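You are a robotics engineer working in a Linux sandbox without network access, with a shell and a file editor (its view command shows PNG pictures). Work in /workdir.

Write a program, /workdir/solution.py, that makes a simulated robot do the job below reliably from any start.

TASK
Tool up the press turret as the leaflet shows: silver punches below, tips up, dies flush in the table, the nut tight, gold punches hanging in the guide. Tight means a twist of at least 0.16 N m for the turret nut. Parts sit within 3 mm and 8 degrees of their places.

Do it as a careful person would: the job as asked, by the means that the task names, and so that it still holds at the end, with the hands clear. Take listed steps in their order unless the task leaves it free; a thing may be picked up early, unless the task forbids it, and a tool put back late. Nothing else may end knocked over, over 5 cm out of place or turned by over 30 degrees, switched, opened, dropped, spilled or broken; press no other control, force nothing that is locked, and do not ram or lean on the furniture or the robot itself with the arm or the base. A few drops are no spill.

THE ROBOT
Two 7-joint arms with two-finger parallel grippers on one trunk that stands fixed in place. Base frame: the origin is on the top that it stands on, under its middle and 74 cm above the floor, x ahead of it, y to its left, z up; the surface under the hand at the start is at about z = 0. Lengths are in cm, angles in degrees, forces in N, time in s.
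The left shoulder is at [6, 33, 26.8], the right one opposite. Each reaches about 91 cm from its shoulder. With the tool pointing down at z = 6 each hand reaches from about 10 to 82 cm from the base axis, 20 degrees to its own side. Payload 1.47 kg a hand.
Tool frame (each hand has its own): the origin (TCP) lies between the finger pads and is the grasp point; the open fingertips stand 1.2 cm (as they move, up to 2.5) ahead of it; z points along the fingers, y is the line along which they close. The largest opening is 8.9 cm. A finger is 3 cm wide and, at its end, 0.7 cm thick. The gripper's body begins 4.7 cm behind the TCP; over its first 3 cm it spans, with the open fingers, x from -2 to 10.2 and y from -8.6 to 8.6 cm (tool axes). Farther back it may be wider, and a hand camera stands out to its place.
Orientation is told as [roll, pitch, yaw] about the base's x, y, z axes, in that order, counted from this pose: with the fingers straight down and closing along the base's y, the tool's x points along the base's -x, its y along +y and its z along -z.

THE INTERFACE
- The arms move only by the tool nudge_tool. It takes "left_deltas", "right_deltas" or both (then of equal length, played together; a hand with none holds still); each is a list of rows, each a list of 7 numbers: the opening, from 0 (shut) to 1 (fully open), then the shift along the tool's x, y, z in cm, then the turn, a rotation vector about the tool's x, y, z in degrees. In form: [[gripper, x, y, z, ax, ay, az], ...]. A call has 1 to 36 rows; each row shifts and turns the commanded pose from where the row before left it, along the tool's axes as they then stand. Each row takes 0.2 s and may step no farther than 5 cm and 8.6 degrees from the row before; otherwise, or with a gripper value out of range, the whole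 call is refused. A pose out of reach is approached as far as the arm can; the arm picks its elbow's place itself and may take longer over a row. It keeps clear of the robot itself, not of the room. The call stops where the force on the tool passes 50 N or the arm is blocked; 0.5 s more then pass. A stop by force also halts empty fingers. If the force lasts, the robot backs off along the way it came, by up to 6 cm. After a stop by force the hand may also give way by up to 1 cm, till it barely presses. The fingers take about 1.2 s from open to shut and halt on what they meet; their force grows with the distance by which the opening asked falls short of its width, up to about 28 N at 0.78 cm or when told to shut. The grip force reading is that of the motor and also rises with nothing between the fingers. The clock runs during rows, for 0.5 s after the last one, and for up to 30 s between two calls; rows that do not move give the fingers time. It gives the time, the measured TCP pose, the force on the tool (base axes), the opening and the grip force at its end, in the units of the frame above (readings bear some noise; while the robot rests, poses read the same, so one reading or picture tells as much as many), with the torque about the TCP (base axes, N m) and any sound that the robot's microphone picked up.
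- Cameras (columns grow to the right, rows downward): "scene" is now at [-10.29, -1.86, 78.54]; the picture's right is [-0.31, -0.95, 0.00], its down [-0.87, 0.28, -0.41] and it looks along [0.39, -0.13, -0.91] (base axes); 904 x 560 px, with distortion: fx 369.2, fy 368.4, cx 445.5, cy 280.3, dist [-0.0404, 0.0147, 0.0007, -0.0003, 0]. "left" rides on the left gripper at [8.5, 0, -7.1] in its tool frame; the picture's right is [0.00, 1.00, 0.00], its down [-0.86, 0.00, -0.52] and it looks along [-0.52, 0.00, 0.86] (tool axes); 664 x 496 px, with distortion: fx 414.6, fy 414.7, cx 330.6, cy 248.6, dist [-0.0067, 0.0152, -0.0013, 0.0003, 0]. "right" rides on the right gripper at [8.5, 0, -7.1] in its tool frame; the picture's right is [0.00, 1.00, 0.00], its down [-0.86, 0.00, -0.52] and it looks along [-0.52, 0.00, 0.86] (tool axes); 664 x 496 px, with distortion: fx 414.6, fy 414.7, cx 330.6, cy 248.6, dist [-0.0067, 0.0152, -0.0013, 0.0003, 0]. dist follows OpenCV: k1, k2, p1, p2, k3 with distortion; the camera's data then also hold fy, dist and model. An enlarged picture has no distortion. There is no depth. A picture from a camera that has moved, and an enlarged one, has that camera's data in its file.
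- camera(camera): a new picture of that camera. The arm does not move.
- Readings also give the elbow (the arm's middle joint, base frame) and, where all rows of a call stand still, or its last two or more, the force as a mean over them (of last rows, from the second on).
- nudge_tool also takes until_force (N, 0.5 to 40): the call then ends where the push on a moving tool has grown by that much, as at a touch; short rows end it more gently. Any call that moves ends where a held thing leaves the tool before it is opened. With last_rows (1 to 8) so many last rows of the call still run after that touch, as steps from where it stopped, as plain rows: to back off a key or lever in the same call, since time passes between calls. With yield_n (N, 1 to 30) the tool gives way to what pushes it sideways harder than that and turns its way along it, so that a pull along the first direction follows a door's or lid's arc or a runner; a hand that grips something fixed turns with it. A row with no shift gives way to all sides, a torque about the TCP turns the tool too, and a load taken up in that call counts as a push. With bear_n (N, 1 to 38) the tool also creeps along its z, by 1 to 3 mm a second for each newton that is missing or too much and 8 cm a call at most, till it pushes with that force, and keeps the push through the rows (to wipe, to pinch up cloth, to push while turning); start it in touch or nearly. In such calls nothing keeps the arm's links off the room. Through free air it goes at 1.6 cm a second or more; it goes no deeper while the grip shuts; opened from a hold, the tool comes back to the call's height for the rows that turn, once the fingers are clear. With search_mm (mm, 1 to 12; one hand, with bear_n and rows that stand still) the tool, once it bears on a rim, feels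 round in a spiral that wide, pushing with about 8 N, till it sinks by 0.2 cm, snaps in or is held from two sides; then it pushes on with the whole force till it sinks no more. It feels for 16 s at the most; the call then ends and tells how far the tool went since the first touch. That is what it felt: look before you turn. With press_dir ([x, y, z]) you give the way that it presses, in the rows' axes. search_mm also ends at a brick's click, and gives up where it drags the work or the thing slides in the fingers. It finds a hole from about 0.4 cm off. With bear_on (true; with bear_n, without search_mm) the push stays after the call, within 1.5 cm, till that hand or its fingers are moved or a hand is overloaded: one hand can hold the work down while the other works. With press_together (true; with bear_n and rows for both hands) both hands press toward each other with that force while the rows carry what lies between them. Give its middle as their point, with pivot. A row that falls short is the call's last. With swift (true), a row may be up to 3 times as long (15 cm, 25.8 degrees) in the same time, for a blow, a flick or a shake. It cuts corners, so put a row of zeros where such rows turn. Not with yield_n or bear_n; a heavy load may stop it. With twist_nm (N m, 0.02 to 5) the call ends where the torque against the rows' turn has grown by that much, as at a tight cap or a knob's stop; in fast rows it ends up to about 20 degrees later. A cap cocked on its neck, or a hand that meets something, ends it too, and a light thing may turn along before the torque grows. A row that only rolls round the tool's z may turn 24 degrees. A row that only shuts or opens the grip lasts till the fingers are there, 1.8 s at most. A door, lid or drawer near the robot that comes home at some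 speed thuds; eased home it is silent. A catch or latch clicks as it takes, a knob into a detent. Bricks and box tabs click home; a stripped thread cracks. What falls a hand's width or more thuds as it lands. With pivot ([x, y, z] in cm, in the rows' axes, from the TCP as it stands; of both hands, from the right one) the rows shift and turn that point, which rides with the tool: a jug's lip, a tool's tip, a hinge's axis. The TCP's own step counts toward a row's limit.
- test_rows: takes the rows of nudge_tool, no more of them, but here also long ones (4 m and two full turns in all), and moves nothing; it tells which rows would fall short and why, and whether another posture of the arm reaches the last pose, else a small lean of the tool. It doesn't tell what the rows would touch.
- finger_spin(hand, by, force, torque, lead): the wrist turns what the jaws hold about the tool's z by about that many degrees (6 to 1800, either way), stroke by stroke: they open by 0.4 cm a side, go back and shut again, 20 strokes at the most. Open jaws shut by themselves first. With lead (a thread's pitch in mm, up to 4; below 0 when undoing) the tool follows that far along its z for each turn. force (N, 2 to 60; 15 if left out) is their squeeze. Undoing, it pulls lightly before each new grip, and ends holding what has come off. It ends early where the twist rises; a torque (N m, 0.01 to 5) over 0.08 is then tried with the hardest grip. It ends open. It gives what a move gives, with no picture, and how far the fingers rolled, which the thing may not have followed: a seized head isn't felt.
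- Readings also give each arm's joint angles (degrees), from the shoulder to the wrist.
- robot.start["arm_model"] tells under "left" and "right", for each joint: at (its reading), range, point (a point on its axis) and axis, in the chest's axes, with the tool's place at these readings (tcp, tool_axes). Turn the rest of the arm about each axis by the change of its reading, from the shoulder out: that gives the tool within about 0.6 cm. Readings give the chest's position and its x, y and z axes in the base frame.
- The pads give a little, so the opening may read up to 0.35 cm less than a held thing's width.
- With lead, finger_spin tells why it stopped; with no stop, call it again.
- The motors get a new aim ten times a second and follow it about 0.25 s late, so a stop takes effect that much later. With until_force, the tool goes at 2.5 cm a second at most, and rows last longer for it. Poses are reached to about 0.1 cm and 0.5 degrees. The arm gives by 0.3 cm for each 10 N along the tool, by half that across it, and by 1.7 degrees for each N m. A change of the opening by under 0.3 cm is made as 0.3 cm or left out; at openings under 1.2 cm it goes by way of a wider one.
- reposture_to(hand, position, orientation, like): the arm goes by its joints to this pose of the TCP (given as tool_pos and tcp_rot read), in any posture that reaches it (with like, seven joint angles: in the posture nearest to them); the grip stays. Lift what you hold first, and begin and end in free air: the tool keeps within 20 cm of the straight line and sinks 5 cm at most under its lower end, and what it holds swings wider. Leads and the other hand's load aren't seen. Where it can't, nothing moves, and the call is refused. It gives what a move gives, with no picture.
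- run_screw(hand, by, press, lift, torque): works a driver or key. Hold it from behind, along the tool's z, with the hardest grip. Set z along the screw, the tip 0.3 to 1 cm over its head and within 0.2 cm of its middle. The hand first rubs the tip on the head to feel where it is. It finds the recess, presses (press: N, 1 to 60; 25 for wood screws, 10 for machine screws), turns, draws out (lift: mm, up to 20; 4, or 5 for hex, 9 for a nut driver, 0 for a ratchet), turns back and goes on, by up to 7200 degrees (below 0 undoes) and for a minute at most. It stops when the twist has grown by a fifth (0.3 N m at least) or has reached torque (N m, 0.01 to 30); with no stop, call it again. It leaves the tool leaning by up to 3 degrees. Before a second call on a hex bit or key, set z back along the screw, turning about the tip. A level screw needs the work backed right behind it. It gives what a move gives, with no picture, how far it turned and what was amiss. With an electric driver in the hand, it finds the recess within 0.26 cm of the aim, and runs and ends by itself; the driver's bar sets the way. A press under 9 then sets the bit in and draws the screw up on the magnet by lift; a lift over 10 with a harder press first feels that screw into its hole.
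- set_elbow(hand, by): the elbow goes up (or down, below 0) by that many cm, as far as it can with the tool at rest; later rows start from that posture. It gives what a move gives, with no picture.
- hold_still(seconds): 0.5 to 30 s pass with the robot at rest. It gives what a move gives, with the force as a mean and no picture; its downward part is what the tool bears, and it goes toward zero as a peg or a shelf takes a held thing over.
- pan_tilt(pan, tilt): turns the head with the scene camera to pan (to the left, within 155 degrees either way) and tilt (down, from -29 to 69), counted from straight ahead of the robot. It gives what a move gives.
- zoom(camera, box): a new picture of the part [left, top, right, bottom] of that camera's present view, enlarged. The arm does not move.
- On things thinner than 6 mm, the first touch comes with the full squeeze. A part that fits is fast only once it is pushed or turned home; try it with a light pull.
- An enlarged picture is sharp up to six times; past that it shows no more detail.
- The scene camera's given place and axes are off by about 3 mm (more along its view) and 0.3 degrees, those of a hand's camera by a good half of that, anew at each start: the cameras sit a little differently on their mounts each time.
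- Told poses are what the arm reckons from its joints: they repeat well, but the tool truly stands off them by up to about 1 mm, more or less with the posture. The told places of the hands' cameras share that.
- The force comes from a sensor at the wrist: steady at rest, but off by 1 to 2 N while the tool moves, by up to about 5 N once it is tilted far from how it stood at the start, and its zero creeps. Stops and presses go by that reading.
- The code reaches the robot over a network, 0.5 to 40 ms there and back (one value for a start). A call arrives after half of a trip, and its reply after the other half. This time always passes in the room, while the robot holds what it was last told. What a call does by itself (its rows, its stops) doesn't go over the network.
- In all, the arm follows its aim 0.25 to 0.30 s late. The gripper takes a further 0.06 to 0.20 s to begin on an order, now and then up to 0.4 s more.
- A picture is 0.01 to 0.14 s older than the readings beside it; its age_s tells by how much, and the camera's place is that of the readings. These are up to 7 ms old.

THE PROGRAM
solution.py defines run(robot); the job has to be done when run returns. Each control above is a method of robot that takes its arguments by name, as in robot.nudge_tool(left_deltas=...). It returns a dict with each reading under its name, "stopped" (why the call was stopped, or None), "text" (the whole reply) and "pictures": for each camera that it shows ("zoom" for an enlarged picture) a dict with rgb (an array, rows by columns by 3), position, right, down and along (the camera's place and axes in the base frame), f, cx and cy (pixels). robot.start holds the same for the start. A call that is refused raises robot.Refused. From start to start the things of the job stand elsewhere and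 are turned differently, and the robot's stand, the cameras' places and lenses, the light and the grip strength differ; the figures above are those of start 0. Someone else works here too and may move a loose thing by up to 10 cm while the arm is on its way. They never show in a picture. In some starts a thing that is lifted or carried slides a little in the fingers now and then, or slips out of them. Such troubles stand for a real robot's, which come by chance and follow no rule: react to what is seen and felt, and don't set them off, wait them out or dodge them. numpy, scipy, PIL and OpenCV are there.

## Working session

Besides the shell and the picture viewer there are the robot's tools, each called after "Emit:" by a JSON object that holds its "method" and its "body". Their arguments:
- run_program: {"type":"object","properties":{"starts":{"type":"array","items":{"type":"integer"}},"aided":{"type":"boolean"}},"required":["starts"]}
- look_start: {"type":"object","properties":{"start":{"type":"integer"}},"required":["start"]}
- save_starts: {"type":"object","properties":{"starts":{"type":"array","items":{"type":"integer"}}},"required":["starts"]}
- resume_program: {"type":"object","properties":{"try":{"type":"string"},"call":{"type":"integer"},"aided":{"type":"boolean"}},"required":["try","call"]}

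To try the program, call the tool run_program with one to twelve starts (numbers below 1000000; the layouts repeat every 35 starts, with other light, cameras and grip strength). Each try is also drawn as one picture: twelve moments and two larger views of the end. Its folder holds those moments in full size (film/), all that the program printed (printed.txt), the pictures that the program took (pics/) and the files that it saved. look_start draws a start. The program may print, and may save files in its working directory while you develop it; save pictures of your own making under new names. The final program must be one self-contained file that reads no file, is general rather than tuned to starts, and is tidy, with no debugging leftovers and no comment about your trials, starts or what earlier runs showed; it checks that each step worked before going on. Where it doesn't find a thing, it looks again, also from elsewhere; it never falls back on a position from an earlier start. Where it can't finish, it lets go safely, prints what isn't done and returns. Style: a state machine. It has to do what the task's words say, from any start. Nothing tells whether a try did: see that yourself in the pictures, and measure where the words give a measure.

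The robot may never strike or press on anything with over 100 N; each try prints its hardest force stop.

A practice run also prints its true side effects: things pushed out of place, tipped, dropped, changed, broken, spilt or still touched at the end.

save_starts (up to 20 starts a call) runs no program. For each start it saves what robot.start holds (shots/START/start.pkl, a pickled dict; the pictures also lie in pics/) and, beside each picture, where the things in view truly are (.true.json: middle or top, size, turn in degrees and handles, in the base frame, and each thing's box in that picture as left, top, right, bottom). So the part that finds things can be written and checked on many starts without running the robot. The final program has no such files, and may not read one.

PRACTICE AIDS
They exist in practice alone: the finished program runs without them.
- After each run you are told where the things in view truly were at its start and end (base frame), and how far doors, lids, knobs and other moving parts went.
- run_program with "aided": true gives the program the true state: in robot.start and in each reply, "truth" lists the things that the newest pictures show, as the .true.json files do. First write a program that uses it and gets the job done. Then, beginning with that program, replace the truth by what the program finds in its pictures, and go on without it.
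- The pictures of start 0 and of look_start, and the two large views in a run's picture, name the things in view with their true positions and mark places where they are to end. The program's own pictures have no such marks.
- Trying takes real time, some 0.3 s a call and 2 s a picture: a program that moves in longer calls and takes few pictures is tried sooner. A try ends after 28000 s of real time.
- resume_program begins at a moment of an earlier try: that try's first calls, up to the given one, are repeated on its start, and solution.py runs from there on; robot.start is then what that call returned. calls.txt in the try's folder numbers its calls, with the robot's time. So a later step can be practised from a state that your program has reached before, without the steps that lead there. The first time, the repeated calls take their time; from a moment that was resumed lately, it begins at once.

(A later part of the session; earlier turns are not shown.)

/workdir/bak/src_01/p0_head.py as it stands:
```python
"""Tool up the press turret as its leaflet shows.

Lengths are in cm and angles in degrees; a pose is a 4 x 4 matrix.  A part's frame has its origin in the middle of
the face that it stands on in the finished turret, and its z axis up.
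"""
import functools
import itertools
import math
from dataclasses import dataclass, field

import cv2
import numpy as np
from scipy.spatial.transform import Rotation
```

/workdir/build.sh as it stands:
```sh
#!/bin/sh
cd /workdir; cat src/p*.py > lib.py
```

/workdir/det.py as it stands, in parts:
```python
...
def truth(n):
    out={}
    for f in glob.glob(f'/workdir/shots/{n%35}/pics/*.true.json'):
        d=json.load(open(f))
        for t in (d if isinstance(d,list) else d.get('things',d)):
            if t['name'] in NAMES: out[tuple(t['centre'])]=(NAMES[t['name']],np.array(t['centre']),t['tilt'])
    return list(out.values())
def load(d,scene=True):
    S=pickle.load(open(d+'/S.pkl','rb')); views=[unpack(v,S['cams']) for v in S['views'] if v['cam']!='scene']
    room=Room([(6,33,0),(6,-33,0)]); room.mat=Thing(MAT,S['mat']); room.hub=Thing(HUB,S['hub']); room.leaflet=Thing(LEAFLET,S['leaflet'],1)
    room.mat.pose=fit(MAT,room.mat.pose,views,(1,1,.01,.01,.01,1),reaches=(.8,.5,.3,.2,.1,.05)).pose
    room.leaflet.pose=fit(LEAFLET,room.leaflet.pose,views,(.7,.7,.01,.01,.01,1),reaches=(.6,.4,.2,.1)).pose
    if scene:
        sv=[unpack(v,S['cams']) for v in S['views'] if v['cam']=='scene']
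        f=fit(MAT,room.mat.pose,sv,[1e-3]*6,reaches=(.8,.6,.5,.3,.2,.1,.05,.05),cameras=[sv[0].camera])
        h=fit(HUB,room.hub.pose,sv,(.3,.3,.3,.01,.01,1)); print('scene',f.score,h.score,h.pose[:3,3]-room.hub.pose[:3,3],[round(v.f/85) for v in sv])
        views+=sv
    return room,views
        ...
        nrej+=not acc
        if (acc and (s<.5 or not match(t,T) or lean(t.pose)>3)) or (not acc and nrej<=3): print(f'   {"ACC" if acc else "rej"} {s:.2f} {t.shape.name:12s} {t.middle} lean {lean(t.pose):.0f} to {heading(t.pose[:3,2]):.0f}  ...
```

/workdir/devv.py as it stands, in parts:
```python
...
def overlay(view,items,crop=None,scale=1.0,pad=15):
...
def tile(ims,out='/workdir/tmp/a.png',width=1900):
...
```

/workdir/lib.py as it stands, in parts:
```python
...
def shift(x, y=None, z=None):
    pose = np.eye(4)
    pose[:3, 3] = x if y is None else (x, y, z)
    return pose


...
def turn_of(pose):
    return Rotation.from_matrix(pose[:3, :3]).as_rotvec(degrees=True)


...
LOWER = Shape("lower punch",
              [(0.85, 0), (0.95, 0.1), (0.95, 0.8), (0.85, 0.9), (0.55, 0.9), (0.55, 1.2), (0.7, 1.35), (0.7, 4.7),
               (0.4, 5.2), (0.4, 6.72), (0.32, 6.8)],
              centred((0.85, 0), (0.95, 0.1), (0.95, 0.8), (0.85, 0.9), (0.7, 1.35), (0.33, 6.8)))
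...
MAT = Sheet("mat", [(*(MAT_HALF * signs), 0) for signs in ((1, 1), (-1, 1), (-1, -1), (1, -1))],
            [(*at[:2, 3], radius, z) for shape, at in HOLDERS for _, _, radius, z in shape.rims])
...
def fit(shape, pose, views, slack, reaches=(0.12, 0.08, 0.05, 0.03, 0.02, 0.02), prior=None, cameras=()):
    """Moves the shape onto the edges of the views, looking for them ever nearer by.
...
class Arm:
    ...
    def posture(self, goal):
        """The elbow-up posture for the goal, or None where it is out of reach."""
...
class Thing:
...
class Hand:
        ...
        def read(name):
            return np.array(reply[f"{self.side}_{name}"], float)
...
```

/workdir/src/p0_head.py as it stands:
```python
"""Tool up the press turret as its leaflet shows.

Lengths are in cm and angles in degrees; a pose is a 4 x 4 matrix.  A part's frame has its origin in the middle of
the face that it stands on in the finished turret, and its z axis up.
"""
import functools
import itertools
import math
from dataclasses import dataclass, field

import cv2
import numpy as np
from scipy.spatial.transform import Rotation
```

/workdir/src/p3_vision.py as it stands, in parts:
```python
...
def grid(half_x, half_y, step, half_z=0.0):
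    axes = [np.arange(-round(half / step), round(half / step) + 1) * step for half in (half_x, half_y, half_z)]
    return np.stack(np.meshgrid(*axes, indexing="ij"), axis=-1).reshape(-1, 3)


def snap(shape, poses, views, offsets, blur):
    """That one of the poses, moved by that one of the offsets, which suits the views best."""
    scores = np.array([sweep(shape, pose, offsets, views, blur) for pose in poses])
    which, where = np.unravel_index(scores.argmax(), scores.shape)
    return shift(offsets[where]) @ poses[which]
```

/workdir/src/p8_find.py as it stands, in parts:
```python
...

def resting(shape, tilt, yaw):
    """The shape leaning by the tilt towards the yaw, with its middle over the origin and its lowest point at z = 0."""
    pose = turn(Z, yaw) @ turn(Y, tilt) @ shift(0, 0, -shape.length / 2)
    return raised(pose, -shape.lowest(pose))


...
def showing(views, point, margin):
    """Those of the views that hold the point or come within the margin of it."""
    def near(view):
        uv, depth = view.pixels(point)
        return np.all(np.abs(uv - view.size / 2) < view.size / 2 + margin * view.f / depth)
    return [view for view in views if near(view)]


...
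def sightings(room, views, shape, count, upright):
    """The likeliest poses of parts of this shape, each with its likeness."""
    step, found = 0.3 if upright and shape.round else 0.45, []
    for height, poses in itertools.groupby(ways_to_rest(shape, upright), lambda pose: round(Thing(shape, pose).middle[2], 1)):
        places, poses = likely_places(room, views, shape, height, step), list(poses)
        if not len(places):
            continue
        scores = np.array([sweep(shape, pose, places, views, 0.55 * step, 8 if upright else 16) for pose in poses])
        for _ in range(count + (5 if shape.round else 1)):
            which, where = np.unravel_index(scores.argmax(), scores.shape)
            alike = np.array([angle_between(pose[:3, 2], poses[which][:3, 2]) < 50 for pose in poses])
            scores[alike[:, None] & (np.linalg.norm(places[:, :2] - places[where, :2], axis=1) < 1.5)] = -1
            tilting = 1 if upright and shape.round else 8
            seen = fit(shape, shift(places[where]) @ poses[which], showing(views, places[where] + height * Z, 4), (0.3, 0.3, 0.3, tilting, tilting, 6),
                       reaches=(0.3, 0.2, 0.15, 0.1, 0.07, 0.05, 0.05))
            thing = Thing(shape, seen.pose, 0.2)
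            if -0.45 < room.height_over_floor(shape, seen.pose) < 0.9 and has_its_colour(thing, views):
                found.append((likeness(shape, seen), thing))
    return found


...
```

Emit:
{"method": "run_program", "body": {"starts": [0,4,5,11,12,13,14,15,22,24,28,33]}}

```text
start 0: the program ran to its end; ended at 107 s after 96 calls; force stops 0; side effects: none; picture: runs/016_start0/film.png
truly, at the start (base frame, cm): die table middle [39.3, -22.8, 4.4], turned 17.0 degrees; punch guide middle [37.1, -38.9, 2.6], turned 101.0 degrees; lower punch middle [33.9, -7.7, 4.2], turned -122.0 degrees; turret die middle [22.1, 7.2, 1.7], turned -91.0 degrees; lower punch middle [25.8, 2.7, 4.2], turned 146.0 degrees; turret die middle [41.7, -4.9, 1.7], turned -114.0 degrees; upper punch middle [27.3, -30.2, 4.2], turned -99.0 degrees; lower punch middle [41.0, 1.1, 4.2], turned 87.0 degrees; turret die middle [38.3, 5.6, 1.7], turned -100.0 degrees; upper punch middle [25.3, -24.0, 4.2], turned 151.0 degrees; lower punch middle [24.8, 13.5, 4.2], turned 149.0 degrees; turret die middle [35.0, 9.9, 1.7], turned 101.0 degrees; upper punch middle [28.9, -25.4, 4.2], turned 79.0 degrees; lower punch middle [8.3, 21.3, 3.4], turned -80.0 degrees; turret die middle [44.0, 14.7, 1.3], turned -81.0 degrees; turret nut middle [45.1, -12.8, 1.5], turned -98.0 degrees
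truly, at the end (base frame, cm): die table middle [39.3, -22.8, 4.4], turned 17.0 degrees; punch guide middle [37.1, -38.9, 2.6], turned 101.0 degrees; lower punch middle [33.9, -7.7, 4.2], turned -122.0 degrees; turret die middle [22.1, 7.2, 1.7], turned -91.0 degrees; upper punch middle [22.3, -34.2, 4.2], turned 126.0 degrees; lower punch middle [25.8, 2.7, 4.2], turned 146.0 degrees; turret die middle [41.7, -4.9, 1.7], turned -114.0 degrees; upper punch middle [27.3, -30.2, 4.2], turned -99.0 degrees; lower punch middle [41.0, 1.1, 4.2], turned 87.0 degrees; turret die middle [38.3, 5.6, 1.7], turned -100.0 degrees; upper punch middle [25.3, -24.0, 4.2], turned 151.0 degrees; lower punch middle [24.8, 13.5, 4.2], turned 149.0 degrees; turret die middle [35.0, 9.9, 1.7], turned 101.0 degrees; upper punch middle [28.9, -25.4, 4.2], turned 79.0 degrees; lower punch middle [8.3, 21.3, 3.4], turned -80.0 degrees; turret die middle [44.0, 14.7, 1.3], turned -81.0 degrees

start 4: the program ran to its end; ended at 106 s after 96 calls; force stops 0; side effects: none; picture: runs/016_start4/film.png
truly, at the start (base frame, cm): die table middle [39.1, -23.3, 4.4], turned -80.0 degrees; punch guide middle [37.4, -40.2, 2.6], turned -90.0 degrees; lower punch middle [32.2, -2.7, 4.2], turned -169.0 degrees; turret die middle [20.1, 3.7, 1.7], turned 111.0 degrees; upper punch middle [20.4, -22.1, 4.2], turned 163.0 degrees; lower punch middle [25.1, -0.5, 4.2], turned 50.0 degrees; turret die middle [36.5, 18.2, 1.7], turned -121.0 degrees; upper punch middle [20.2, -26.7, 4.2], turned -45.0 degrees; lower punch middle [47.5, 17.5, 0.8], turned -88.0 degrees; turret die middle [39.4, 11.8, 1.7], turned 93.0 degrees; upper punch middle [19.7, -31.2, 4.2],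 turned 170.0 degrees; lower punch middle [23.4, 10.0, 4.2], turned -19.0 degrees; turret die middle [42.2, -6.6, 1.7], turned 29.0 degrees; lower punch middle [22.3, 18.7, 4.2], turned -43.0 degrees; turret die middle [42.4, 7.0, 1.7], turned -115.0 degrees; turret nut middle [36.5, -9.9, 1.7], turned 52.0 degrees
truly, at the end (base frame, cm): die table middle [39.1, -23.3, 4.4], turned -80.0 degrees; punch guide middle [37.4, -40.2, 2.6], turned -90.0 degrees; lower punch middle [32.2, -2.7, 4.2], turned -169.0 degrees; turret die middle [20.1, 3.7, 1.7], turned 111.0 degrees; upper punch middle [20.4, -22.1, 4.2], turned 163.0 degrees; lower punch middle [25.1, -0.5, 4.2], turned 50.0 degrees; turret die middle [36.5, 18.2, 1.7], turned -121.0 degrees; upper punch middle [20.2, -26.7, 4.2], turned -45.0 degrees; lower punch middle [47.5, 17.5, 0.8], turned -88.0 degrees; turret die middle [39.4, 11.8, 1.7], turned 93.0 degrees; upper punch middle [19.7, -31.2, 4.2], turned 170.0 degrees; lower punch middle [23.4, 10.0, 4.2], turned -19.0 degrees; turret die middle [42.2, -6.6, 1.7], turned 29.0 degrees; upper punch middle [24.1, -36.1, 4.2], turned -49.0 degrees; lower punch middle [22.3, 18.7, 4.2], turned -43.0 degrees; turret die middle [42.4, 7.0, 1.7], turned -115.0 degrees

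start 5: the program ran to its end; ended at 106 s after 96 calls; force stops 0; side effects: none; picture: runs/016_start5/film.png
truly, at the start (base frame, cm): die table middle [37.4, -26.5, 4.4], turned -90.0 degrees; punch guide middle [37.4, -40.2, 2.6], turned -90.0 degrees; lower punch middle [34.7, -9.2, 4.2], turned 0.0 degrees; turret die middle [45.2, -10.5, 1.2], turned 90.0 degrees; upper punch middle [25.1, 0.6, 4.2], turned -124.0 degrees; lower punch middle [19.8, -26.0, 4.2], turned 62.0 degrees; turret die middle [43.9, -1.0, 1.3], turned -6.0 degrees; upper punch middle [34.5, -2.8, 4.2], turned 4.0 degrees; lower punch middle [23.4, 13.2, 4.2], turned -22.0 degrees; turret die middle [39.0, -18.5, 1.7], turned 170.0 degrees; upper punch middle [25.9, -35.5, 4.2], turned -114.0 degrees; lower punch middle [35.4, 14.9, 4.2], turned -27.0 degrees; turret die middle [43.9, 19.9, 1.3], turned -55.0 degrees; upper punch middle [34.1, -15.6, 4.2], turned 13.0 degrees; lower punch middle [23.6, 20.2, 4.2], turned 15.0 degrees; turret die middle [42.5, 11.0, 1.7], turned -146.0 degrees
truly, at the end (base frame, cm): die table middle [37.4, -26.5, 4.4], turned -90.0 degrees; punch guide middle [37.4, -40.2, 2.6], turned -90.0 degrees; lower punch middle [34.7, -9.2, 4.2], turned 0.0 degrees; turret die middle [45.2, -10.5, 1.2], turned 90.0 degrees; upper punch middle [25.1, 0.6, 4.2], turned -124.0 degrees; lower punch middle [19.8, -26.0, 4.2], turned 62.0 degrees; turret die middle [43.9, -1.0, 1.3], turned -6.0 degrees; upper punch middle [34.5, -2.8, 4.2], turned 4.0 degrees; lower punch middle [23.4, 13.2, 4.2], turned -22.0 degrees; turret die middle [39.0, -18.5, 1.7], turned 170.0 degrees; upper punch middle [25.9, -35.5, 4.2], turned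 -114.0 degrees; lower punch middle [35.4, 14.9, 4.2], turned -27.0 degrees; turret die middle [43.9, 19.9, 1.3], turned -55.0 degrees; upper punch middle [34.1, -15.6, 4.2], turned 13.0 degrees; lower punch middle [23.6, 20.2, 4.2], turned 15.0 degrees; turret die middle [42.5, 11.0, 1.7], turned -146.0 degrees

start 11: the program ran to its end; ended at 107 s after 96 calls; force stops 0; side effects: none; picture: runs/016_start11/film.png
truly, at the start (base frame, cm): die table middle [40.4, -17.4, 4.4], turned 106.0 degrees; punch guide middle [37.4, -40.2, 2.6], turned -90.0 degrees; lower punch middle [28.2, -35.8, 4.2], turned 0.0 degrees; turret die middle [21.2, 8.9, 1.7], turned 58.0 degrees; upper punch middle [26.1, -23.4, 4.2], turned 167.0 degrees; lower punch middle [34.3, -7.2, 4.2], turned -99.0 degrees; turret die middle [41.6, 6.2, 1.7], turned 167.0 degrees; upper punch middle [19.1, -36.5, 4.2], turned 147.0 degrees; lower punch middle [32.1, 3.8, 4.2], turned 103.0 degrees; turret die middle [37.0, -3.1, 1.7], turned -118.0 degrees; upper punch middle [23.7, -1.8, 4.2], turned -24.0 degrees; lower punch middle [42.4, -4.1, 4.2], turned -81.0 degrees; turret die middle [41.4, 13.9, 1.7], turned 20.0 degrees; upper punch middle [23.1, -27.7, 4.2], turned 49.0 degrees; lower punch middle [27.0, 24.5, 0.8], turned -173.0 degrees; turret die middle [37.2, 6.1, 1.7], turned 135.0 degrees
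truly, at the end (base frame, cm): die table middle [40.4, -17.4, 4.4], turned 106.0 degrees; punch guide middle [37.4, -40.2, 2.6], turned -90.0 degrees; lower punch middle [28.2, -35.8, 4.2], turned 0.0 degrees; turret die middle [21.2, 8.9, 1.7], turned 58.0 degrees; upper punch middle [26.1, -23.4, 4.2], turned 167.0 degrees; lower punch middle [34.3, -7.2, 4.2], turned -99.0 degrees; turret die middle [41.6, 6.2, 1.7], turned 167.0 degrees; upper punch middle [19.1, -36.5, 4.2], turned 147.0 degrees; lower punch middle [32.1, 3.8, 4.2], turned 103.0 degrees; turret die middle [37.0, -3.1, 1.7], turned -118.0 degrees; upper punch middle [23.7, -1.8, 4.2], turned -24.0 degrees; lower punch middle [42.4, -4.1, 4.2], turned -81.0 degrees; turret die middle [41.4, 13.9, 1.7], turned 20.0 degrees; upper punch middle [23.1, -27.7, 4.2], turned 49.0 degrees; lower punch middle [27.0, 24.5, 0.8], turned -173.0 degrees; turret die middle [37.2, 6.1, 1.7], turned 135.0 degrees

start 12: the program ran to its end; ended at 109 s after 96 calls; force stops 0; side effects: none; picture: runs/016_start12/film.png
truly, at the start (base frame, cm): die table middle [39.7, -23.0, 4.4], turned -32.0 degrees; punch guide middle [37.4, -40.2, 2.6], turned -90.0 degrees; lower punch middle [34.1, -3.6, 4.2], turned 180.0 degrees; turret die middle [45.1, 5.3, 1.2], turned -92.0 degrees; upper punch middle [32.2, 2.9, 4.2], turned -98.0 degrees; lower punch middle [22.8, -23.6, 4.2], turned -153.0 degrees; turret die middle [41.6, 18.0, 1.7], turned 153.0 degrees; lower punch middle [34.4, 6.6, 4.2], turned -159.0 degrees; turret die middle [24.6, 7.6, 1.7], turned -152.0 degrees; lower punch middle [19.8, 11.4, 4.2], turned -172.0 degrees; turret die middle [37.5, 1.9, 1.7], turned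 -90.0 degrees; lower punch middle [29.0, 20.4, 4.2], turned 174.0 degrees; turret die middle [24.6, 13.9, 1.7], turned 127.0 degrees; turret nut middle [42.4, -10.6, 1.7], turned 126.0 degrees; work t-shirt middle [54.2, -51.7, 4.4], its own corners (two of the hem, then the upper outer ends) [[44.8, -52.6, 0.4], [55.2, -49.8, 0.2], [46.1, -64.6, 1.2], [47.3, -45.8, 0.1]], the middle of its top edge [65.2, -55.0, 0.4], 12% lying open; turret leaflet middle [58.5, -13.0, 13.3], turned -90.0 degrees
truly, at the end (base frame, cm): die table middle [39.7, -23.0, 4.4], turned -32.0 degrees; punch guide middle [37.4, -40.2, 2.6], turned -90.0 degrees; lower punch middle [34.1, -3.6, 4.2], turned 180.0 degrees; turret die middle [45.1, 5.3, 1.2], turned -92.0 degrees; upper punch middle [32.2, 2.9, 4.2], turned -98.0 degrees; lower punch middle [22.8, -23.6, 4.2], turned -153.0 degrees; turret die middle [41.6, 18.0, 1.7], turned 153.0 degrees; upper punch middle [22.0, -31.1, 4.2], turned 138.0 degrees; lower punch middle [34.4, 6.6, 4.2], turned -159.0 degrees; turret die middle [24.6, 7.6, 1.7], turned -152.0 degrees; upper punch middle [25.8, -34.6, 4.2], turned 158.0 degrees; lower punch middle [19.8, 11.4, 4.2], turned -172.0 degrees; turret die middle [37.5, 1.9, 1.7], turned -90.0 degrees; upper punch middle [25.5, -38.5, 4.2], turned -179.0 degrees; lower punch middle [29.0, 20.4, 4.2], turned 174.0 degrees; turret die middle [24.6, 13.9, 1.7], turned 127.0 degrees

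start 13: the program ran to its end; ended at 97 s after 93 calls; force stops 0; side effects: none; picture: runs/016_start13/film.png
truly, at the start (base frame, cm): die table middle [37.4, 3.5, 4.4], turned -90.0 degrees; punch guide middle [37.4, -10.2, 2.6], turned -90.0 degrees; lower punch middle [19.6, 0.5, 4.2], turned -97.0 degrees; turret die middle [41.9, 30.5, 1.7], turned -55.0 degrees; upper punch middle [35.5, 24.2, 4.2], turned 172.0 degrees; lower punch middle [27.1, 24.9, 4.2], turned 174.0 degrees; turret die middle [45.4, 35.6, 1.2], turned -93.0 degrees; upper punch middle [24.9, 4.9, 4.2], turned -4.0 degrees; lower punch middle [35.6, 33.6, 4.2], turned -36.0 degrees; upper punch middle [25.3, -3.3, 4.2], turned -157.0 degrees; lower punch middle [39.1, 25.3, 4.2], turned -101.0 degrees; turret die middle [45.4, 43.5, 1.2], turned 87.0 degrees; upper punch middle [28.8, -8.5, 4.2], turned -90.0 degrees; turret die middle [26.5, 44.0, 1.7], turned 48.0 degrees; upper punch middle [24.9, -20.3, 0.8], turned -23.0 degrees; turret nut middle [40.0, 14.5, 1.7], turned -35.0 degrees
truly, at the end (base frame, cm): die table middle [37.4, 3.5, 4.4], turned -90.0 degrees; punch guide middle [37.4, -10.2, 2.6], turned -90.0 degrees; lower punch middle [19.6, 0.5, 4.2], turned -97.0 degrees; turret die middle [41.9, 30.5, 1.7], turned -55.0 degrees; upper punch middle [35.5, 24.2, 4.2], turned 172.0 degrees; lower punch middle [27.1, 24.9, 4.2], turned 174.0 degrees; turret die middle [45.4, 35.6, 1.2], turned -93.0 degrees; upper punch middle [24.9, 4.9, 4.2], turned -4.0 degrees; lower punch middle [35.6, 33.6, 4.2], turned -36.0 degrees; upper punch middle [25.3, -3.3, 4.2], turned -157.0 degrees; lower punch middle [39.1, 25.3, 4.2], turned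 -101.0 degrees; turret die middle [45.4, 43.5, 1.2], turned 87.0 degrees; upper punch middle [28.8, -8.5, 4.2], turned -90.0 degrees; turret die middle [26.5, 44.0, 1.7], turned 48.0 degrees; upper punch middle [24.9, -20.3, 0.8], turned -23.0 degrees; turret nut middle [40.0, 14.5, 1.7], turned -35.0 degrees

start 14: the program ran to its end; ended at 106 s after 96 calls; force stops 0; side effects: none; picture: runs/016_start14/film.png
truly, at the start (base frame, cm): die table middle [37.4, -26.5, 4.4], turned -90.0 degrees; punch guide middle [37.4, -40.2, 2.6], turned -90.0 degrees; lower punch middle [33.9, 1.0, 4.2], turned -22.0 degrees; turret die middle [42.9, 0.8, 1.7], turned -101.0 degrees; upper punch middle [26.9, -3.4, 4.2], turned 140.0 degrees; lower punch middle [22.8, -1.2, 4.2], turned -95.0 degrees; turret die middle [23.5, 9.3, 1.7], turned 148.0 degrees; upper punch middle [23.2, -30.2, 4.2], turned 67.0 degrees; lower punch middle [46.6, 18.1, 0.8], turned -92.0 degrees; turret die middle [41.0, 7.4, 1.7], turned -150.0 degrees; lower punch middle [25.4, 3.0, 4.2], turned -106.0 degrees; turret die middle [33.1, 6.1, 1.7], turned -105.0 degrees; upper punch middle [23.7, -25.7, 4.2], turned 84.0 degrees; lower punch middle [31.4, 20.5, 4.2], turned 106.0 degrees; turret die middle [44.0, -6.4, 1.3], turned -100.0 degrees; turret nut middle [42.7, -16.7, 1.7], turned -139.0 degrees
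truly, at the end (base frame, cm): die table middle [37.4, -26.5, 4.4], turned -90.0 degrees; punch guide middle [37.4, -40.2, 2.6], turned -90.0 degrees; lower punch middle [33.9, 1.0, 4.2], turned -22.0 degrees; turret die middle [42.9, 0.8, 1.7], turned -101.0 degrees; upper punch middle [26.9, -3.4, 4.2], turned 140.0 degrees; lower punch middle [22.8, -1.2, 4.2], turned -95.0 degrees; turret die middle [23.5, 9.3, 1.7], turned 148.0 degrees; upper punch middle [23.2, -30.2, 4.2], turned 67.0 degrees; lower punch middle [46.6, 18.1, 0.8], turned -92.0 degrees; turret die middle [41.0, 7.4, 1.7], turned -150.0 degrees; upper punch middle [22.9, -36.1, 4.2], turned 130.0 degrees; lower punch middle [25.4, 3.0, 4.2], turned -106.0 degrees; turret die middle [33.1, 6.1, 1.7], turned -105.0 degrees; upper punch middle [23.7, -25.7, 4.2], turned 84.0 degrees; lower punch middle [31.4, 20.5, 4.2], turned 106.0 degrees; turret die middle [44.0, -6.4, 1.3], turned -100.0 degrees

start 15: the program ran to its end; ended at 107 s after 96 calls; force stops 0; side effects: none; picture: runs/016_start15/film.png
truly, at the start (base frame, cm): die table middle [37.4, -26.5, 4.4], turned -90.0 degrees; punch guide middle [37.4, -40.2, 2.6], turned -90.0 degrees; lower punch middle [25.6, -0.5, 4.2], turned 39.0 degrees; turret die middle [45.3, -3.3, 1.2], turned -92.0 degrees; lower punch middle [19.4, -4.0, 4.2], turned -47.0 degrees; turret die middle [36.2, 7.0, 1.7], turned -97.0 degrees; upper punch middle [34.7, -17.0, 4.2], turned 61.0 degrees; lower punch middle [30.4, 4.3, 4.2], turned 30.0 degrees; turret die middle [35.7, 16.1, 1.7], turned 6.0 degrees; upper punch middle [26.3, -32.0, 4.2], turned 174.0 degrees; lower punch middle [39.9, 20.4, 4.2], turned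 22.0 degrees; turret die middle [23.5, 6.5, 1.7], turned -72.0 degrees; upper punch middle [20.6, -30.0, 4.2], turned 176.0 degrees; lower punch middle [27.9, 27.9, 3.4], turned 97.0 degrees; turret die middle [41.2, -7.5, 1.7], turned -1.0 degrees; turret nut middle [41.3, -14.0, 1.7], turned -180.0 degrees
truly, at the end (base frame, cm): die table middle [37.4, -26.5, 4.4], turned -90.0 degrees; punch guide middle [37.4, -40.2, 2.6], turned -90.0 degrees; lower punch middle [25.6, -0.5, 4.2], turned 39.0 degrees; turret die middle [45.3, -3.3, 1.2], turned -92.0 degrees; upper punch middle [21.2, -36.3, 4.2], turned -140.0 degrees; lower punch middle [19.4, -4.0, 4.2], turned -47.0 degrees; turret die middle [36.2, 7.0, 1.7], turned -97.0 degrees; upper punch middle [34.7, -17.0, 4.2], turned 61.0 degrees; lower punch middle [30.4, 4.3, 4.2], turned 30.0 degrees; turret die middle [35.7, 16.1, 1.7], turned 6.0 degrees; upper punch middle [26.3, -32.0, 4.2], turned 174.0 degrees; lower punch middle [39.9, 20.4, 4.2], turned 22.0 degrees; turret die middle [23.5, 6.5, 1.7], turned -72.0 degrees; upper punch middle [20.6, -30.0, 4.2], turned 176.0 degrees; lower punch middle [27.9, 27.9, 3.4], turned 97.0 degrees; turret die middle [41.2, -7.5, 1.7], turned -1.0 degrees

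start 22: the program ran to its end; ended at 108 s after 96 calls; force stops 0; side effects: none; picture: runs/016_start22/film.png
truly, at the start (base frame, cm): die table middle [37.4, -26.5, 4.4], turned -90.0 degrees; punch guide middle [37.4, -40.2, 2.6], turned -90.0 degrees; lower punch middle [27.1, -4.2, 4.2], turned 16.0 degrees; turret die middle [42.7, -2.0, 1.7], turned 176.0 degrees; upper punch middle [24.1, -27.8, 4.2], turned -116.0 degrees; lower punch middle [26.3, 1.6, 4.2], turned -90.0 degrees; turret die middle [45.1, 20.8, 1.2], turned 109.0 degrees; upper punch middle [34.9, -18.1, 4.2], turned -118.0 degrees; lower punch middle [20.2, 10.9, 4.2], turned -2.0 degrees; turret die middle [42.8, 3.1, 1.7], turned 59.0 degrees; upper punch middle [24.2, -34.1, 4.2], turned -68.0 degrees; lower punch middle [36.7, 1.1, 4.2], turned -104.0 degrees; turret die middle [35.5, 7.9, 1.7], turned 176.0 degrees; upper punch middle [19.6, -26.4, 4.2], turned -76.0 degrees; lower punch middle [19.1, 16.4, 4.2], turned -165.0 degrees; turret die middle [19.1, 4.6, 1.7], turned -65.0 degrees
truly, at the end (base frame, cm): die table middle [37.4, -26.5, 4.4], turned -90.0 degrees; punch guide middle [37.4, -40.2, 2.6], turned -90.0 degrees; lower punch middle [27.1, -4.2, 4.2], turned 16.0 degrees; turret die middle [42.7, -2.0, 1.7], turned 176.0 degrees; upper punch middle [24.1, -27.8, 4.2], turned -116.0 degrees; lower punch middle [26.3, 1.6, 4.2], turned -90.0 degrees; turret die middle [45.1, 20.8, 1.2], turned 109.0 degrees; upper punch middle [34.9, -18.1, 4.2], turned -118.0 degrees; lower punch middle [20.2, 10.9, 4.2], turned -2.0 degrees; turret die middle [42.8, 3.1, 1.7], turned 59.0 degrees; upper punch middle [24.2, -34.1, 4.2],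 turned -68.0 degrees; lower punch middle [36.7, 1.1, 4.2], turned -104.0 degrees; turret die middle [35.5, 7.9, 1.7], turned 176.0 degrees; upper punch middle [19.6, -26.4, 4.2], turned -76.0 degrees; lower punch middle [19.1, 16.4, 4.2], turned -165.0 degrees; turret die middle [19.1, 4.6, 1.7], turned -65.0 degrees

start 24: the program ran to its end; ended at 109 s after 96 calls; force stops 0; side effects: none; picture: runs/016_start24/film.png
truly, at the start (base frame, cm): die table middle [36.9, -32.3, 4.4], turned -85.0 degrees; punch guide middle [34.8, -48.0, 2.5], turned 85.0 degrees; lower punch middle [23.9, -3.0, 4.2], turned -130.0 degrees; turret die middle [44.0, 18.6, 1.3], turned 38.0 degrees; upper punch middle [36.4, 0.1, 4.2], turned 10.0 degrees; lower punch middle [31.8, 2.4, 4.2], turned -107.0 degrees; turret die middle [38.3, 12.6, 1.7], turned -50.0 degrees; upper punch middle [24.5, -30.3, 4.2], turned 44.0 degrees; lower punch middle [47.6, 4.8, 0.8], turned -96.0 degrees; turret die middle [39.4, -11.2, 1.7], turned -152.0 degrees; lower punch middle [19.5, 9.9, 4.2], turned -103.0 degrees; turret die middle [19.3, 4.9, 1.7], turned -148.0 degrees; upper punch middle [26.1, -22.5, 4.2], turned 75.0 degrees; lower punch middle [33.1, 14.9, 4.2], turned -153.0 degrees; turret die middle [33.4, 9.1, 1.7], turned -106.0 degrees; turret nut middle [37.2, -16.7, 1.7], turned 147.0 degrees
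truly, at the end (base frame, cm): die table middle [36.9, -32.3, 4.4], turned -85.0 degrees; punch guide middle [34.8, -48.0, 2.5], turned 85.0 degrees; lower punch middle [23.9, -3.0, 4.2], turned -130.0 degrees; turret die middle [44.0, 18.6, 1.3], turned 38.0 degrees; upper punch middle [36.4, 0.1, 4.2], turned 10.0 degrees; lower punch middle [31.8, 2.4, 4.2], turned -107.0 degrees; turret die middle [38.3, 12.6, 1.7], turned -50.0 degrees; upper punch middle [24.5, -30.3, 4.2], turned 44.0 degrees; lower punch middle [47.6, 4.8, 0.8], turned -96.0 degrees; turret die middle [39.4, -11.2, 1.7], turned -152.0 degrees; upper punch middle [27.4, -35.3, 4.2], turned -55.0 degrees; lower punch middle [19.5, 9.9, 4.2], turned -103.0 degrees; turret die middle [19.3, 4.9, 1.7], turned -148.0 degrees; upper punch middle [26.1, -22.5, 4.2], turned 75.0 degrees; lower punch middle [33.1, 14.9, 4.2], turned -153.0 degrees; turret die middle [33.4, 9.1, 1.7], turned -106.0 degrees

start 28: the program ran to its end; ended at 96 s after 93 calls; force stops 0; side effects: none; picture: runs/016_start28/film.png
truly, at the start (base frame, cm): die table middle [40.2, 5.7, 4.4], turned 146.0 degrees; punch guide middle [37.9, -16.4, 2.6], turned 179.0 degrees; lower punch middle [33.5, 29.5, 4.2], turned -78.0 degrees; turret die middle [45.1, 19.2, 1.2], turned -93.0 degrees; upper punch middle [19.5, 3.8, 4.2], turned 177.0 degrees; lower punch middle [36.0, 23.9, 4.2], turned -92.0 degrees; turret die middle [37.0, 34.7, 1.7], turned 48.0 degrees; upper punch middle [31.9, -8.8, 4.2], turned 97.0 degrees; lower punch middle [46.3, 32.5, 1.5], turned 55.0 degrees; turret die middle [41.5, 46.6, 1.7], turned -84.0 degrees; upper punch middle [24.2, 4.2, 4.2], turned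 -73.0 degrees; turret die middle [35.8, 43.2, 1.7], turned 25.0 degrees; upper punch middle [23.5, -0.5, 4.2], turned -78.0 degrees; upper punch middle [25.6, -11.2, 4.2], turned -93.0 degrees; turret nut middle [37.0, 18.2, 1.7], turned 34.0 degrees; turret leaflet middle [58.5, 17.0, 13.3], turned -90.0 degrees
truly, at the end (base frame, cm): die table middle [40.2, 5.7, 4.4], turned 146.0 degrees; punch guide middle [37.9, -16.4, 2.6], turned 179.0 degrees; lower punch middle [33.5, 29.5, 4.2], turned -78.0 degrees; turret die middle [45.1, 19.2, 1.2], turned -93.0 degrees; upper punch middle [19.5, 3.8, 4.2], turned 177.0 degrees; lower punch middle [36.0, 23.9, 4.2], turned -92.0 degrees; turret die middle [37.0, 34.7, 1.7], turned 48.0 degrees; upper punch middle [31.9, -8.8, 4.2], turned 97.0 degrees; lower punch middle [46.3, 32.5, 1.5], turned 55.0 degrees; turret die middle [41.5, 46.6, 1.7], turned -84.0 degrees; upper punch middle [24.2, 4.2, 4.2], turned -73.0 degrees; lower punch middle [24.3, 38.6, 4.2], turned 92.0 degrees; turret die middle [35.8, 43.2, 1.7], turned 25.0 degrees; upper punch middle [23.5, -0.5, 4.2], turned -78.0 degrees; upper punch middle [25.6, -11.2, 4.2], turned -93.0 degrees; turret nut middle [37.0, 18.2, 1.7], turned 34.0 degrees

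start 33: the program ran to its end; ended at 106 s after 96 calls; force stops 0; side effects: none; picture: runs/016_start33/film.png
truly, at the start (base frame, cm): die table middle [37.4, -26.5, 4.4], turned -90.0 degrees; punch guide middle [36.4, -47.3, 2.6], turned 94.0 degrees; lower punch middle [21.9, -31.1, 4.2], turned 160.0 degrees; turret die middle [41.8, -0.2, 1.7], turned -144.0 degrees; upper punch middle [23.3, -25.6, 4.2], turned -25.0 degrees; lower punch middle [20.8, -3.6, 4.2], turned 146.0 degrees; turret die middle [42.5, 13.3, 1.7], turned -122.0 degrees; upper punch middle [33.4, -37.5, 4.2], turned 23.0 degrees; lower punch middle [19.8, 6.4, 4.2], turned -7.0 degrees; turret die middle [33.5, 11.7, 1.7], turned 100.0 degrees; upper punch middle [19.9, -21.7, 4.2], turned 55.0 degrees; lower punch middle [37.4, -8.5, 4.2], turned 62.0 degrees; turret die middle [22.7, 12.0, 1.7], turned -20.0 degrees; upper punch middle [36.2, -16.9, 4.2], turned -160.0 degrees; lower punch middle [33.6, 19.9, 4.2], turned -58.0 degrees; turret die middle [40.3, 19.0, 1.7], turned -125.0 degrees
truly, at the end (base frame, cm): die table middle [37.4, -26.5, 4.4], turned -90.0 degrees; punch guide middle [36.4, -47.3, 2.6], turned 94.0 degrees; lower punch middle [21.9, -31.1, 4.2], turned 160.0 degrees; turret die middle [41.8, -0.2, 1.7], turned -144.0 degrees; upper punch middle [23.3, -25.6, 4.2], turned -25.0 degrees; lower punch middle [20.8, -3.6, 4.2], turned 146.0 degrees; turret die middle [42.5, 13.3, 1.7], turned -122.0 degrees; upper punch middle [33.4, -37.5, 4.2], turned 23.0 degrees; lower punch middle [19.8, 6.4, 4.2], turned -7.0 degrees; turret die middle [33.5, 11.7, 1.7], turned 100.0 degrees; upper punch middle [19.9, -21.7,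 4.2], turned 55.0 degrees; lower punch middle [37.4, -8.5, 4.2], turned 62.0 degrees; turret die middle [22.7, 12.0, 1.7], turned -20.0 degrees; upper punch middle [36.2, -16.9, 4.2], turned -160.0 degrees; lower punch middle [33.6, 19.9, 4.2], turned -58.0 degrees; turret die middle [40.3, 19.0, 1.7], turned -125.0 degrees
```

```bash
cd /workdir && sed -i 's/def load(d,scene=True)/def load(d,scene=False)/' det.py && sed -i 's/for _ in range(count + (5 if shape.round else 1)):/for _ in range(count + (1 if not shape.round else 6 if upright else 12)):/' src/p8_find.py && sed -i 's/(s<.5 or not match(t,T) or lean(t.pose)>3)/(s<.42 or lean(t.pose)>3)/; s/nrej<=3/nrej<=2/' det.py && ./build.sh && (python3 det.py runs/016_start{0,4,5,11,12,13} > tmp/d1.txt &  python3 det.py runs/016_start{14,15,22,24,28,33} > tmp/d2.txt; wait); cat tmp/d1.txt tmp/d2.txt
```

```text
runs/016_start0 True 42.3s truth unmatched []
   ACC 0.59 die          [43.83 14.63  1.42] lean 25 to 0 h 0.13 TRUE err 0.22 tilt 25
   ACC 0.50 upper punch  [ 23.82 -48.85   1.21] lean 93 to -93 h 0.08 
   ACC 0.44 nut          [ 44.98 -12.81   1.55] lean 88 to -7 h -0.04 TRUE err 0.13 tilt 90
   rej 0.41 die          [ 43.64 -13.13   1.41] lean 95 to 179 h 0.14 
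   rej 0.39 die          [ 17.95 -19.76   2.  ] lean 83 to -179 h -0.09 
runs/016_start4 True 46.0s truth unmatched []
   ACC 0.42 lower punch  [47.59 17.49  0.9 ] lean 95 to -1 h 0.08 TRUE err 0.14 tilt 94
   rej 0.32 lower punch  [ 25.09 -33.73   1.26] lean 95 to 90 h -0.35 
   rej 0.31 lower punch  [25.12  5.12  1.36] lean 94 to -90 h -0.23 
runs/016_start5 True 66.8s truth unmatched [('die', array([ 45.2, -10.5,   1.2]), 90)]
   ACC 0.49 die          [43.71 19.99  1.5 ] lean 27 to 4 h 0.12 TRUE err 0.29 tilt 26
   ACC 0.48 die          [43.83 -0.87  1.48] lean 26 to -1 h 0.18 TRUE err 0.24 tilt 26
   ACC 0.38 upper punch  [ 25.89 -35.56   4.34] lean 1 to 123 h 0.13 TRUE err 0.15 tilt 0
   ACC 0.36 die          [ 18.05 -21.89   1.79] lean 96 to -1 h -0.30 
   rej 0.35 die          [18.07 -4.    1.67] lean 95 to 1 h -0.40 
   rej 0.34 die          [18.07 -4.    1.66] lean 85 to -179 h -0.41 
runs/016_start11 True 78.2s truth unmatched [('lower punch', array([27. , 24.5,  0.8]), 94)]
   ACC 0.41 lower punch  [30.09 16.91  3.93] lean 169 to 102 h -0.28 
   rej 0.40 die          [ 18.19 -17.89   1.89] lean 96 to -0 h -0.20 
   rej 0.39 die          [ 18.25 -23.4    2.32] lean 84 to 180 h 0.24 
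   ACC 0.38 lower punch  [34.34 -7.15  4.25] lean 1 to -38 h 0.04 TRUE err 0.08 tilt 0
runs/016_start12 True 86.6s truth unmatched []
   ACC 0.42 die          [45.09  5.34  1.29] lean 90 to -1 h 0.09 TRUE err 0.10 tilt 90
   ACC 0.42 upper punch  [32.08  3.02  4.35] lean 3 to -77 h 0.13 TRUE err 0.22 tilt 0
   ACC 0.41 upper punch  [ 25.8  -34.79   4.28] lean 1 to 116 h 0.07 
   ACC 0.39 lower punch  [28.9  20.3   4.37] lean 1 to -147 h 0.16 TRUE err 0.22 tilt 0
   rej 0.35 die          [ 18.08 -20.21   2.  ] lean 95 to -1 h -0.07 
   rej 0.35 die          [ 18.09 -20.23   2.06] lean 85 to 180 h -0.01 
   ACC 0.34 lower punch  [34.07 -3.62  4.38] lean 1 to -172 h 0.17 TRUE err 0.18 tilt 0
   ACC 0.33 lower punch  [34.28  6.59  4.4 ] lean 1 to 39 h 0.19 TRUE err 0.23 tilt 0
runs/016_start13 True 54.9s truth unmatched [('die', array([45.4, 35.6,  1.2]), 90), ('die', array([45.4, 43.5,  1.2]), 90)]
   ACC 0.51 upper punch  [ 24.92 -20.37   0.77] lean 86 to -109 h -0.17 TRUE err 0.08 tilt 86
   ACC 0.42 lower punch  [39.19 25.13  4.34] lean 0 to 3 h 0.14 TRUE err 0.24 tilt 0
   ACC 0.42 die          [18.33 20.15  2.45] lean 83 to -180 h 0.35 
   ACC 0.41 upper punch  [28.77 -8.45  4.32] lean 1 to -79 h 0.11 TRUE err 0.13 tilt 0
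   ACC 0.40 nut          [40.   14.33  1.76] lean 4 to 64 h -0.02 TRUE err 0.18 tilt 0
   ACC 0.39 upper punch  [35.56 24.12  4.26] lean 1 to 173 h 0.05 TRUE err 0.12 tilt 0
   ACC 0.38 die          [18.15 23.67  1.69] lean 98 to 0 h -0.41 
   rej 0.38 die          [45.18 43.1   1.49] lean 95 to -97 h 0.22 TRUE err 0.54 tilt 90
   rej 0.37 die          [25.11 41.35  1.58] lean 90 to 179 h -0.42 
   ACC 0.36 lower punch  [27.13 24.98  4.32] lean 1 to 93 h 0.11 TRUE err 0.14 tilt 0
   ACC 0.32 lower punch  [35.61 33.42  4.28] lean 0 to -101 h 0.08 TRUE err 0.20 tilt 0
runs/016_start14 True 53.9s truth unmatched [('lower punch', array([46.6, 18.1,  0.8]), 94)]
   ACC 0.58 die          [44.   -6.44  1.5 ] lean 25 to -1 h 0.21 TRUE err 0.20 tilt 25
   ACC 0.41 lower punch  [25.4   2.9   4.43] lean 1 to -96 h 0.22 TRUE err 0.25 tilt 0
   ACC 0.40 lower punch  [30.13 16.08  4.11] lean 177 to -150 h -0.11 
   rej 0.40 lower punch  [46.73 18.06  0.74] lean 92 to -1 h -0.13 TRUE err 0.15 tilt 94
   rej 0.39 lower punch  [ 47.05 -73.04   3.61] lean 1 to 169 h 0.19 
runs/016_start15 True 51.1s truth unmatched []
   ACC 0.54 upper punch  [ 27.59 -50.5    0.94] lean 88 to -90 h 0.08 
   ACC 0.37 die          [45.07 -3.42  1.31] lean 91 to 179 h 0.10 TRUE err 0.28 tilt 90
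   rej 0.37 die          [ 17.93 -17.94   1.86] lean 82 to -180 h -0.25 
   rej 0.36 die          [ 18.04 -23.47   2.25] lean 85 to -180 h 0.18 
runs/016_start22 True 30.0s truth unmatched [('die', array([45.1, 20.8,  1.2]), 90)]
   ACC 0.38 die          [24.92  5.17  2.04] lean 89 to -178 h 0.02 
   rej 0.36 die          [ 18.03 -19.63   1.97] lean 97 to 1 h -0.12 
   rej 0.35 die          [24.93 10.11  1.76] lean 90 to 180 h -0.24 
runs/016_start24 True 50.6s truth unmatched [('lower punch', array([47.6,  4.8,  0.8]), 94)]
   ACC 0.60 punch guide  [ 34.75 -48.     2.61] lean 8 to -92 h 0.11 TRUE err 0.12 tilt 8
   ACC 0.58 die          [43.81 18.63  1.55] lean 26 to -4 h 0.25 TRUE err 0.32 tilt 26
   rej 0.38 die          [ 18.07 -17.89   1.9 ] lean 95 to -1 h -0.17 
   rej 0.38 die          [ 18.06 -19.74   1.86] lean 95 to -1 h -0.21 
   ACC 0.37 lower punch  [ 47.2  -73.23   3.41] lean 1 to -155 h 0.00 
runs/016_start28 True 48.2s truth unmatched [('die', array([45.1, 19.2,  1.2]), 90), ('lower punch', array([46.3, 32.5,  1.5]), 79)]
   ACC 0.40 die          [18.04 23.56  1.83] lean 82 to 178 h -0.28 
   rej 0.38 die          [45.09 19.    1.19] lean 89 to 177 h -0.01 TRUE err 0.20 tilt 90
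   ACC 0.32 lower punch  [18.08 10.91  1.39] lean 94 to 91 h -0.21 
   rej 0.32 die          [24.97 34.43  1.65] lean 89 to -0 h -0.36 
runs/016_start33 True 49.9s truth unmatched []
   ACC 0.57 punch guide  [ 36.29 -47.43   2.8 ] lean 9 to -91 h 0.21 TRUE err 0.26 tilt 9
   rej 0.28 lower punch  [17.99 -9.67  1.25] lean 93 to 90 h -0.35 
   rej 0.26 lower punch  [ 24.98 -35.75   1.28] lean 93 to -91 h -0.35 
```

```bash
cd /workdir && python3 - <<'E'
s=open('src/p8_find.py').read()
s=s.replace("def resting(",'''def register(room, groups, mat_slack):
    """Corrects the place of each group of views by the mat: the arm's reckoning is off a little, more or less by posture."""
    views = [view for group in groups for view in group]
    for group in groups:
        camera = copy.copy(group[0].camera)
        camera.fix, camera.offset = np.eye(4), np.zeros(3)
        for view in group:
            view.told, view.camera = view.pose, camera
    room.mat.pose = fit(MAT, room.mat.pose, views, (mat_slack, mat_slack, 0.001, 0.001, 0.001, mat_slack),
                        reaches=(0.8, 0.5, 0.3, 0.2)).pose
    fit(MAT, room.mat.pose, views, [0.001] * 6, reaches=(0.2, 0.1, 0.07, 0.05), cameras=[group[0].camera for group in groups])
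    return views


def resting(''',1)
open('src/p8_find.py','w').write(s)
s=open('src/p0_head.py').read().replace("import functools","import copy\nimport functools"); open('src/p0_head.py','w').write(s)
s=open('det.py').read()
s=s.replace("    room.mat.pose=fit(MAT,room.mat.pose,views,(1,1,.01,.01,.01,1),reaches=(.8,.5,.3,.2,.1,.05)).pose\n","    views=register(room,[views[k:k+4] for k in range(0,len(views),4)],1)\n")
open('det.py','w').write(s)
E
./build.sh; cat > t18.py <<'E'
from det import *
ims=[]
for d in ('runs/016_start13','runs/016_start12'):
    room,views=load(d); T=truth(int(d.split('start')[1]))
    print([ (v.camera.fix[:3,3],turn_of(v.camera.fix)) for v in views[::4]])
    for shape,c,tilt in T:
        if tilt or not shape.round: continue
        vs=showing(views,c,1); p=snap(shape,[shift(c-shape.length/2*Z)],vs,grid(.4,.4,.1),.1)
        f=fit(shape,p,vs,(.3,.3,.3,1,1,1),reaches=(.15,.1,.07,.05,.05))
        per=[fit(shape,f.pose,[v],(.1,.1,.1,1,1,1),reaches=(.1,.05,.05)).score for v in vs]
        print(shape.name,c,Thing(shape,f.pose).middle-c,'%.2f %.2f'%(f.score,f.core),np.array(per))
        if shape is LOWER and len(ims)<22: ims+=[overlay(v,[(shape,f.pose)],True,2,10) for v in vs]
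tile(ims)
E
python3 t18.py
```

```text
[(array([ 0.02, -0.02,  0.09]), array([ 0.01, -0.02, -0.25])), (array([-0.06, -0.11,  0.03]), array([-0.09,  0.08, -0.24])), (array([-0.01,  0.04,  0.06]), array([ 0.01, -0.01, -0.26])), (array([-0.13, -0.03,  0.11]), array([ 0.01,  0.22, -0.23])), (array([-0.07,  0.04,  0.06]), array([ 0.04,  0.09, -0.26])), (array([-0.11, -0.01,  0.08]), array([ 0.04,  0.16, -0.23]))]
lower punch [19.6  0.5  4.2] [ 0.03 -0.08  0.09] 0.62 0.73 [0.63 0.64 0.   0.63]
die [41.9 30.5  1.7] [ 0.05 -0.1   0.  ] 0.60 0.53 [0.65 0.6  0.7  0.61]
upper punch [35.5 24.2  4.2] [ 0.04 -0.1   0.02] 0.56 0.54 [0.58 0.51 0.51 0.64]
lower punch [27.1 24.9  4.2] [ 0.04 -0.08  0.1 ] 0.61 0.57 [0.58 0.63 0.65 0.66 0.61 0.  ]
upper punch [24.9  4.9  4.2] [ 0.05 -0.05  0.07] 0.58 0.78 [0.72 0.56 0.67 0.62 0.58 0.62]
lower punch [35.6 33.6  4.2] [ 0.04 -0.1   0.09] 0.52 0.44 [0.52 0.61 0.5  0.5 ]
upper punch [25.3 -3.3  4.2] [ 0.02 -0.1   0.07] 0.53 0.31 [0.55 0.6  0.59 0.6  0.59 0.45]
lower punch [39.1 25.3  4.2] [ 0.05 -0.09  0.06] 0.54 0.58 [0.54 0.56 0.57 0.52 0.53]
upper punch [28.8 -8.5  4.2] [ 0.01 -0.04  0.07] 0.45 0.14 [0.42 0.   0.47 0.   0.55]
die [26.5 44.   1.7] [ 0.05 -0.09  0.  ] 0.55 0.47 [0.56 0.52 0.6  0.57]
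nut [40.  14.5  1.7] [ 0.04 -0.1   0.06] 0.57 0.97 [0.62 0.57 0.58 0.56 0.54]
[(array([ 0.1 , -0.08,  0.18]), array([-0.06, -0.17,  0.19])), (array([0.01, 0.01, 0.13]), array([-0.03, -0.05,  0.19])), (array([ 0.03, -0.03,  0.14]), array([-0.03, -0.05,  0.15])), (array([0.01, 0.13, 0.18]), array([0.17, 0.05, 0.2 ])), (array([ 0.08, -0.03,  0.17]), array([-0.05, -0.14,  0.15])), (array([-0.06, -0.04,  0.04]), array([ 0.03,  0.04, -0.03]))]
lower punch [34.1 -3.6  4.2] [-0.09 -0.05  0.06] 0.54 0.69 [0.63 0.52 0.54 0.52]
upper punch [32.2  2.9  4.2] [-0.09 -0.05  0.01] 0.63 0.87 [0.64 0.68 0.57 0.58 0.68]
lower punch [ 22.8 -23.6   4.2] [-0.08 -0.04  0.07] 0.56 0.58 [0.59 0.58 0.57]
die [41.6 18.   1.7] [-0.09 -0.06  0.02] 0.60 0.50 [0.59 0.48 0.61 0.71]
lower punch [34.4  6.6  4.2] [-0.1  -0.06  0.1 ] 0.56 0.47 [0.55 0.61 0.59 0.58]
die [24.6  7.6  1.7] [-0.08 -0.07  0.07] 0.56 0.52 [0.55 0.52 0.54 0.72 0.61]
lower punch [19.8 11.4  4.2] [-0.11 -0.06  0.04] 0.58 0.64 [0.51 0.64 0.56]
die [37.5  1.9  1.7] [-0.09 -0.03  0.03] 0.61 0.55 [0.68 0.59 0.61 0.57 0.  ]
lower punch [29.  20.4  4.2] [-0.08 -0.07  0.13] 0.48 0.47 [0.55 0.49 0.  ]
die [24.6 13.9  1.7] [-0.1  -0.06  0.05] 0.56 0.49 [0.54 0.   0.57 0.69]
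nut [ 42.4 -10.6   1.7] [-0.09 -0.04  0.05] 0.55 0.93 [0.59 0.5  0.59 0.51]
```

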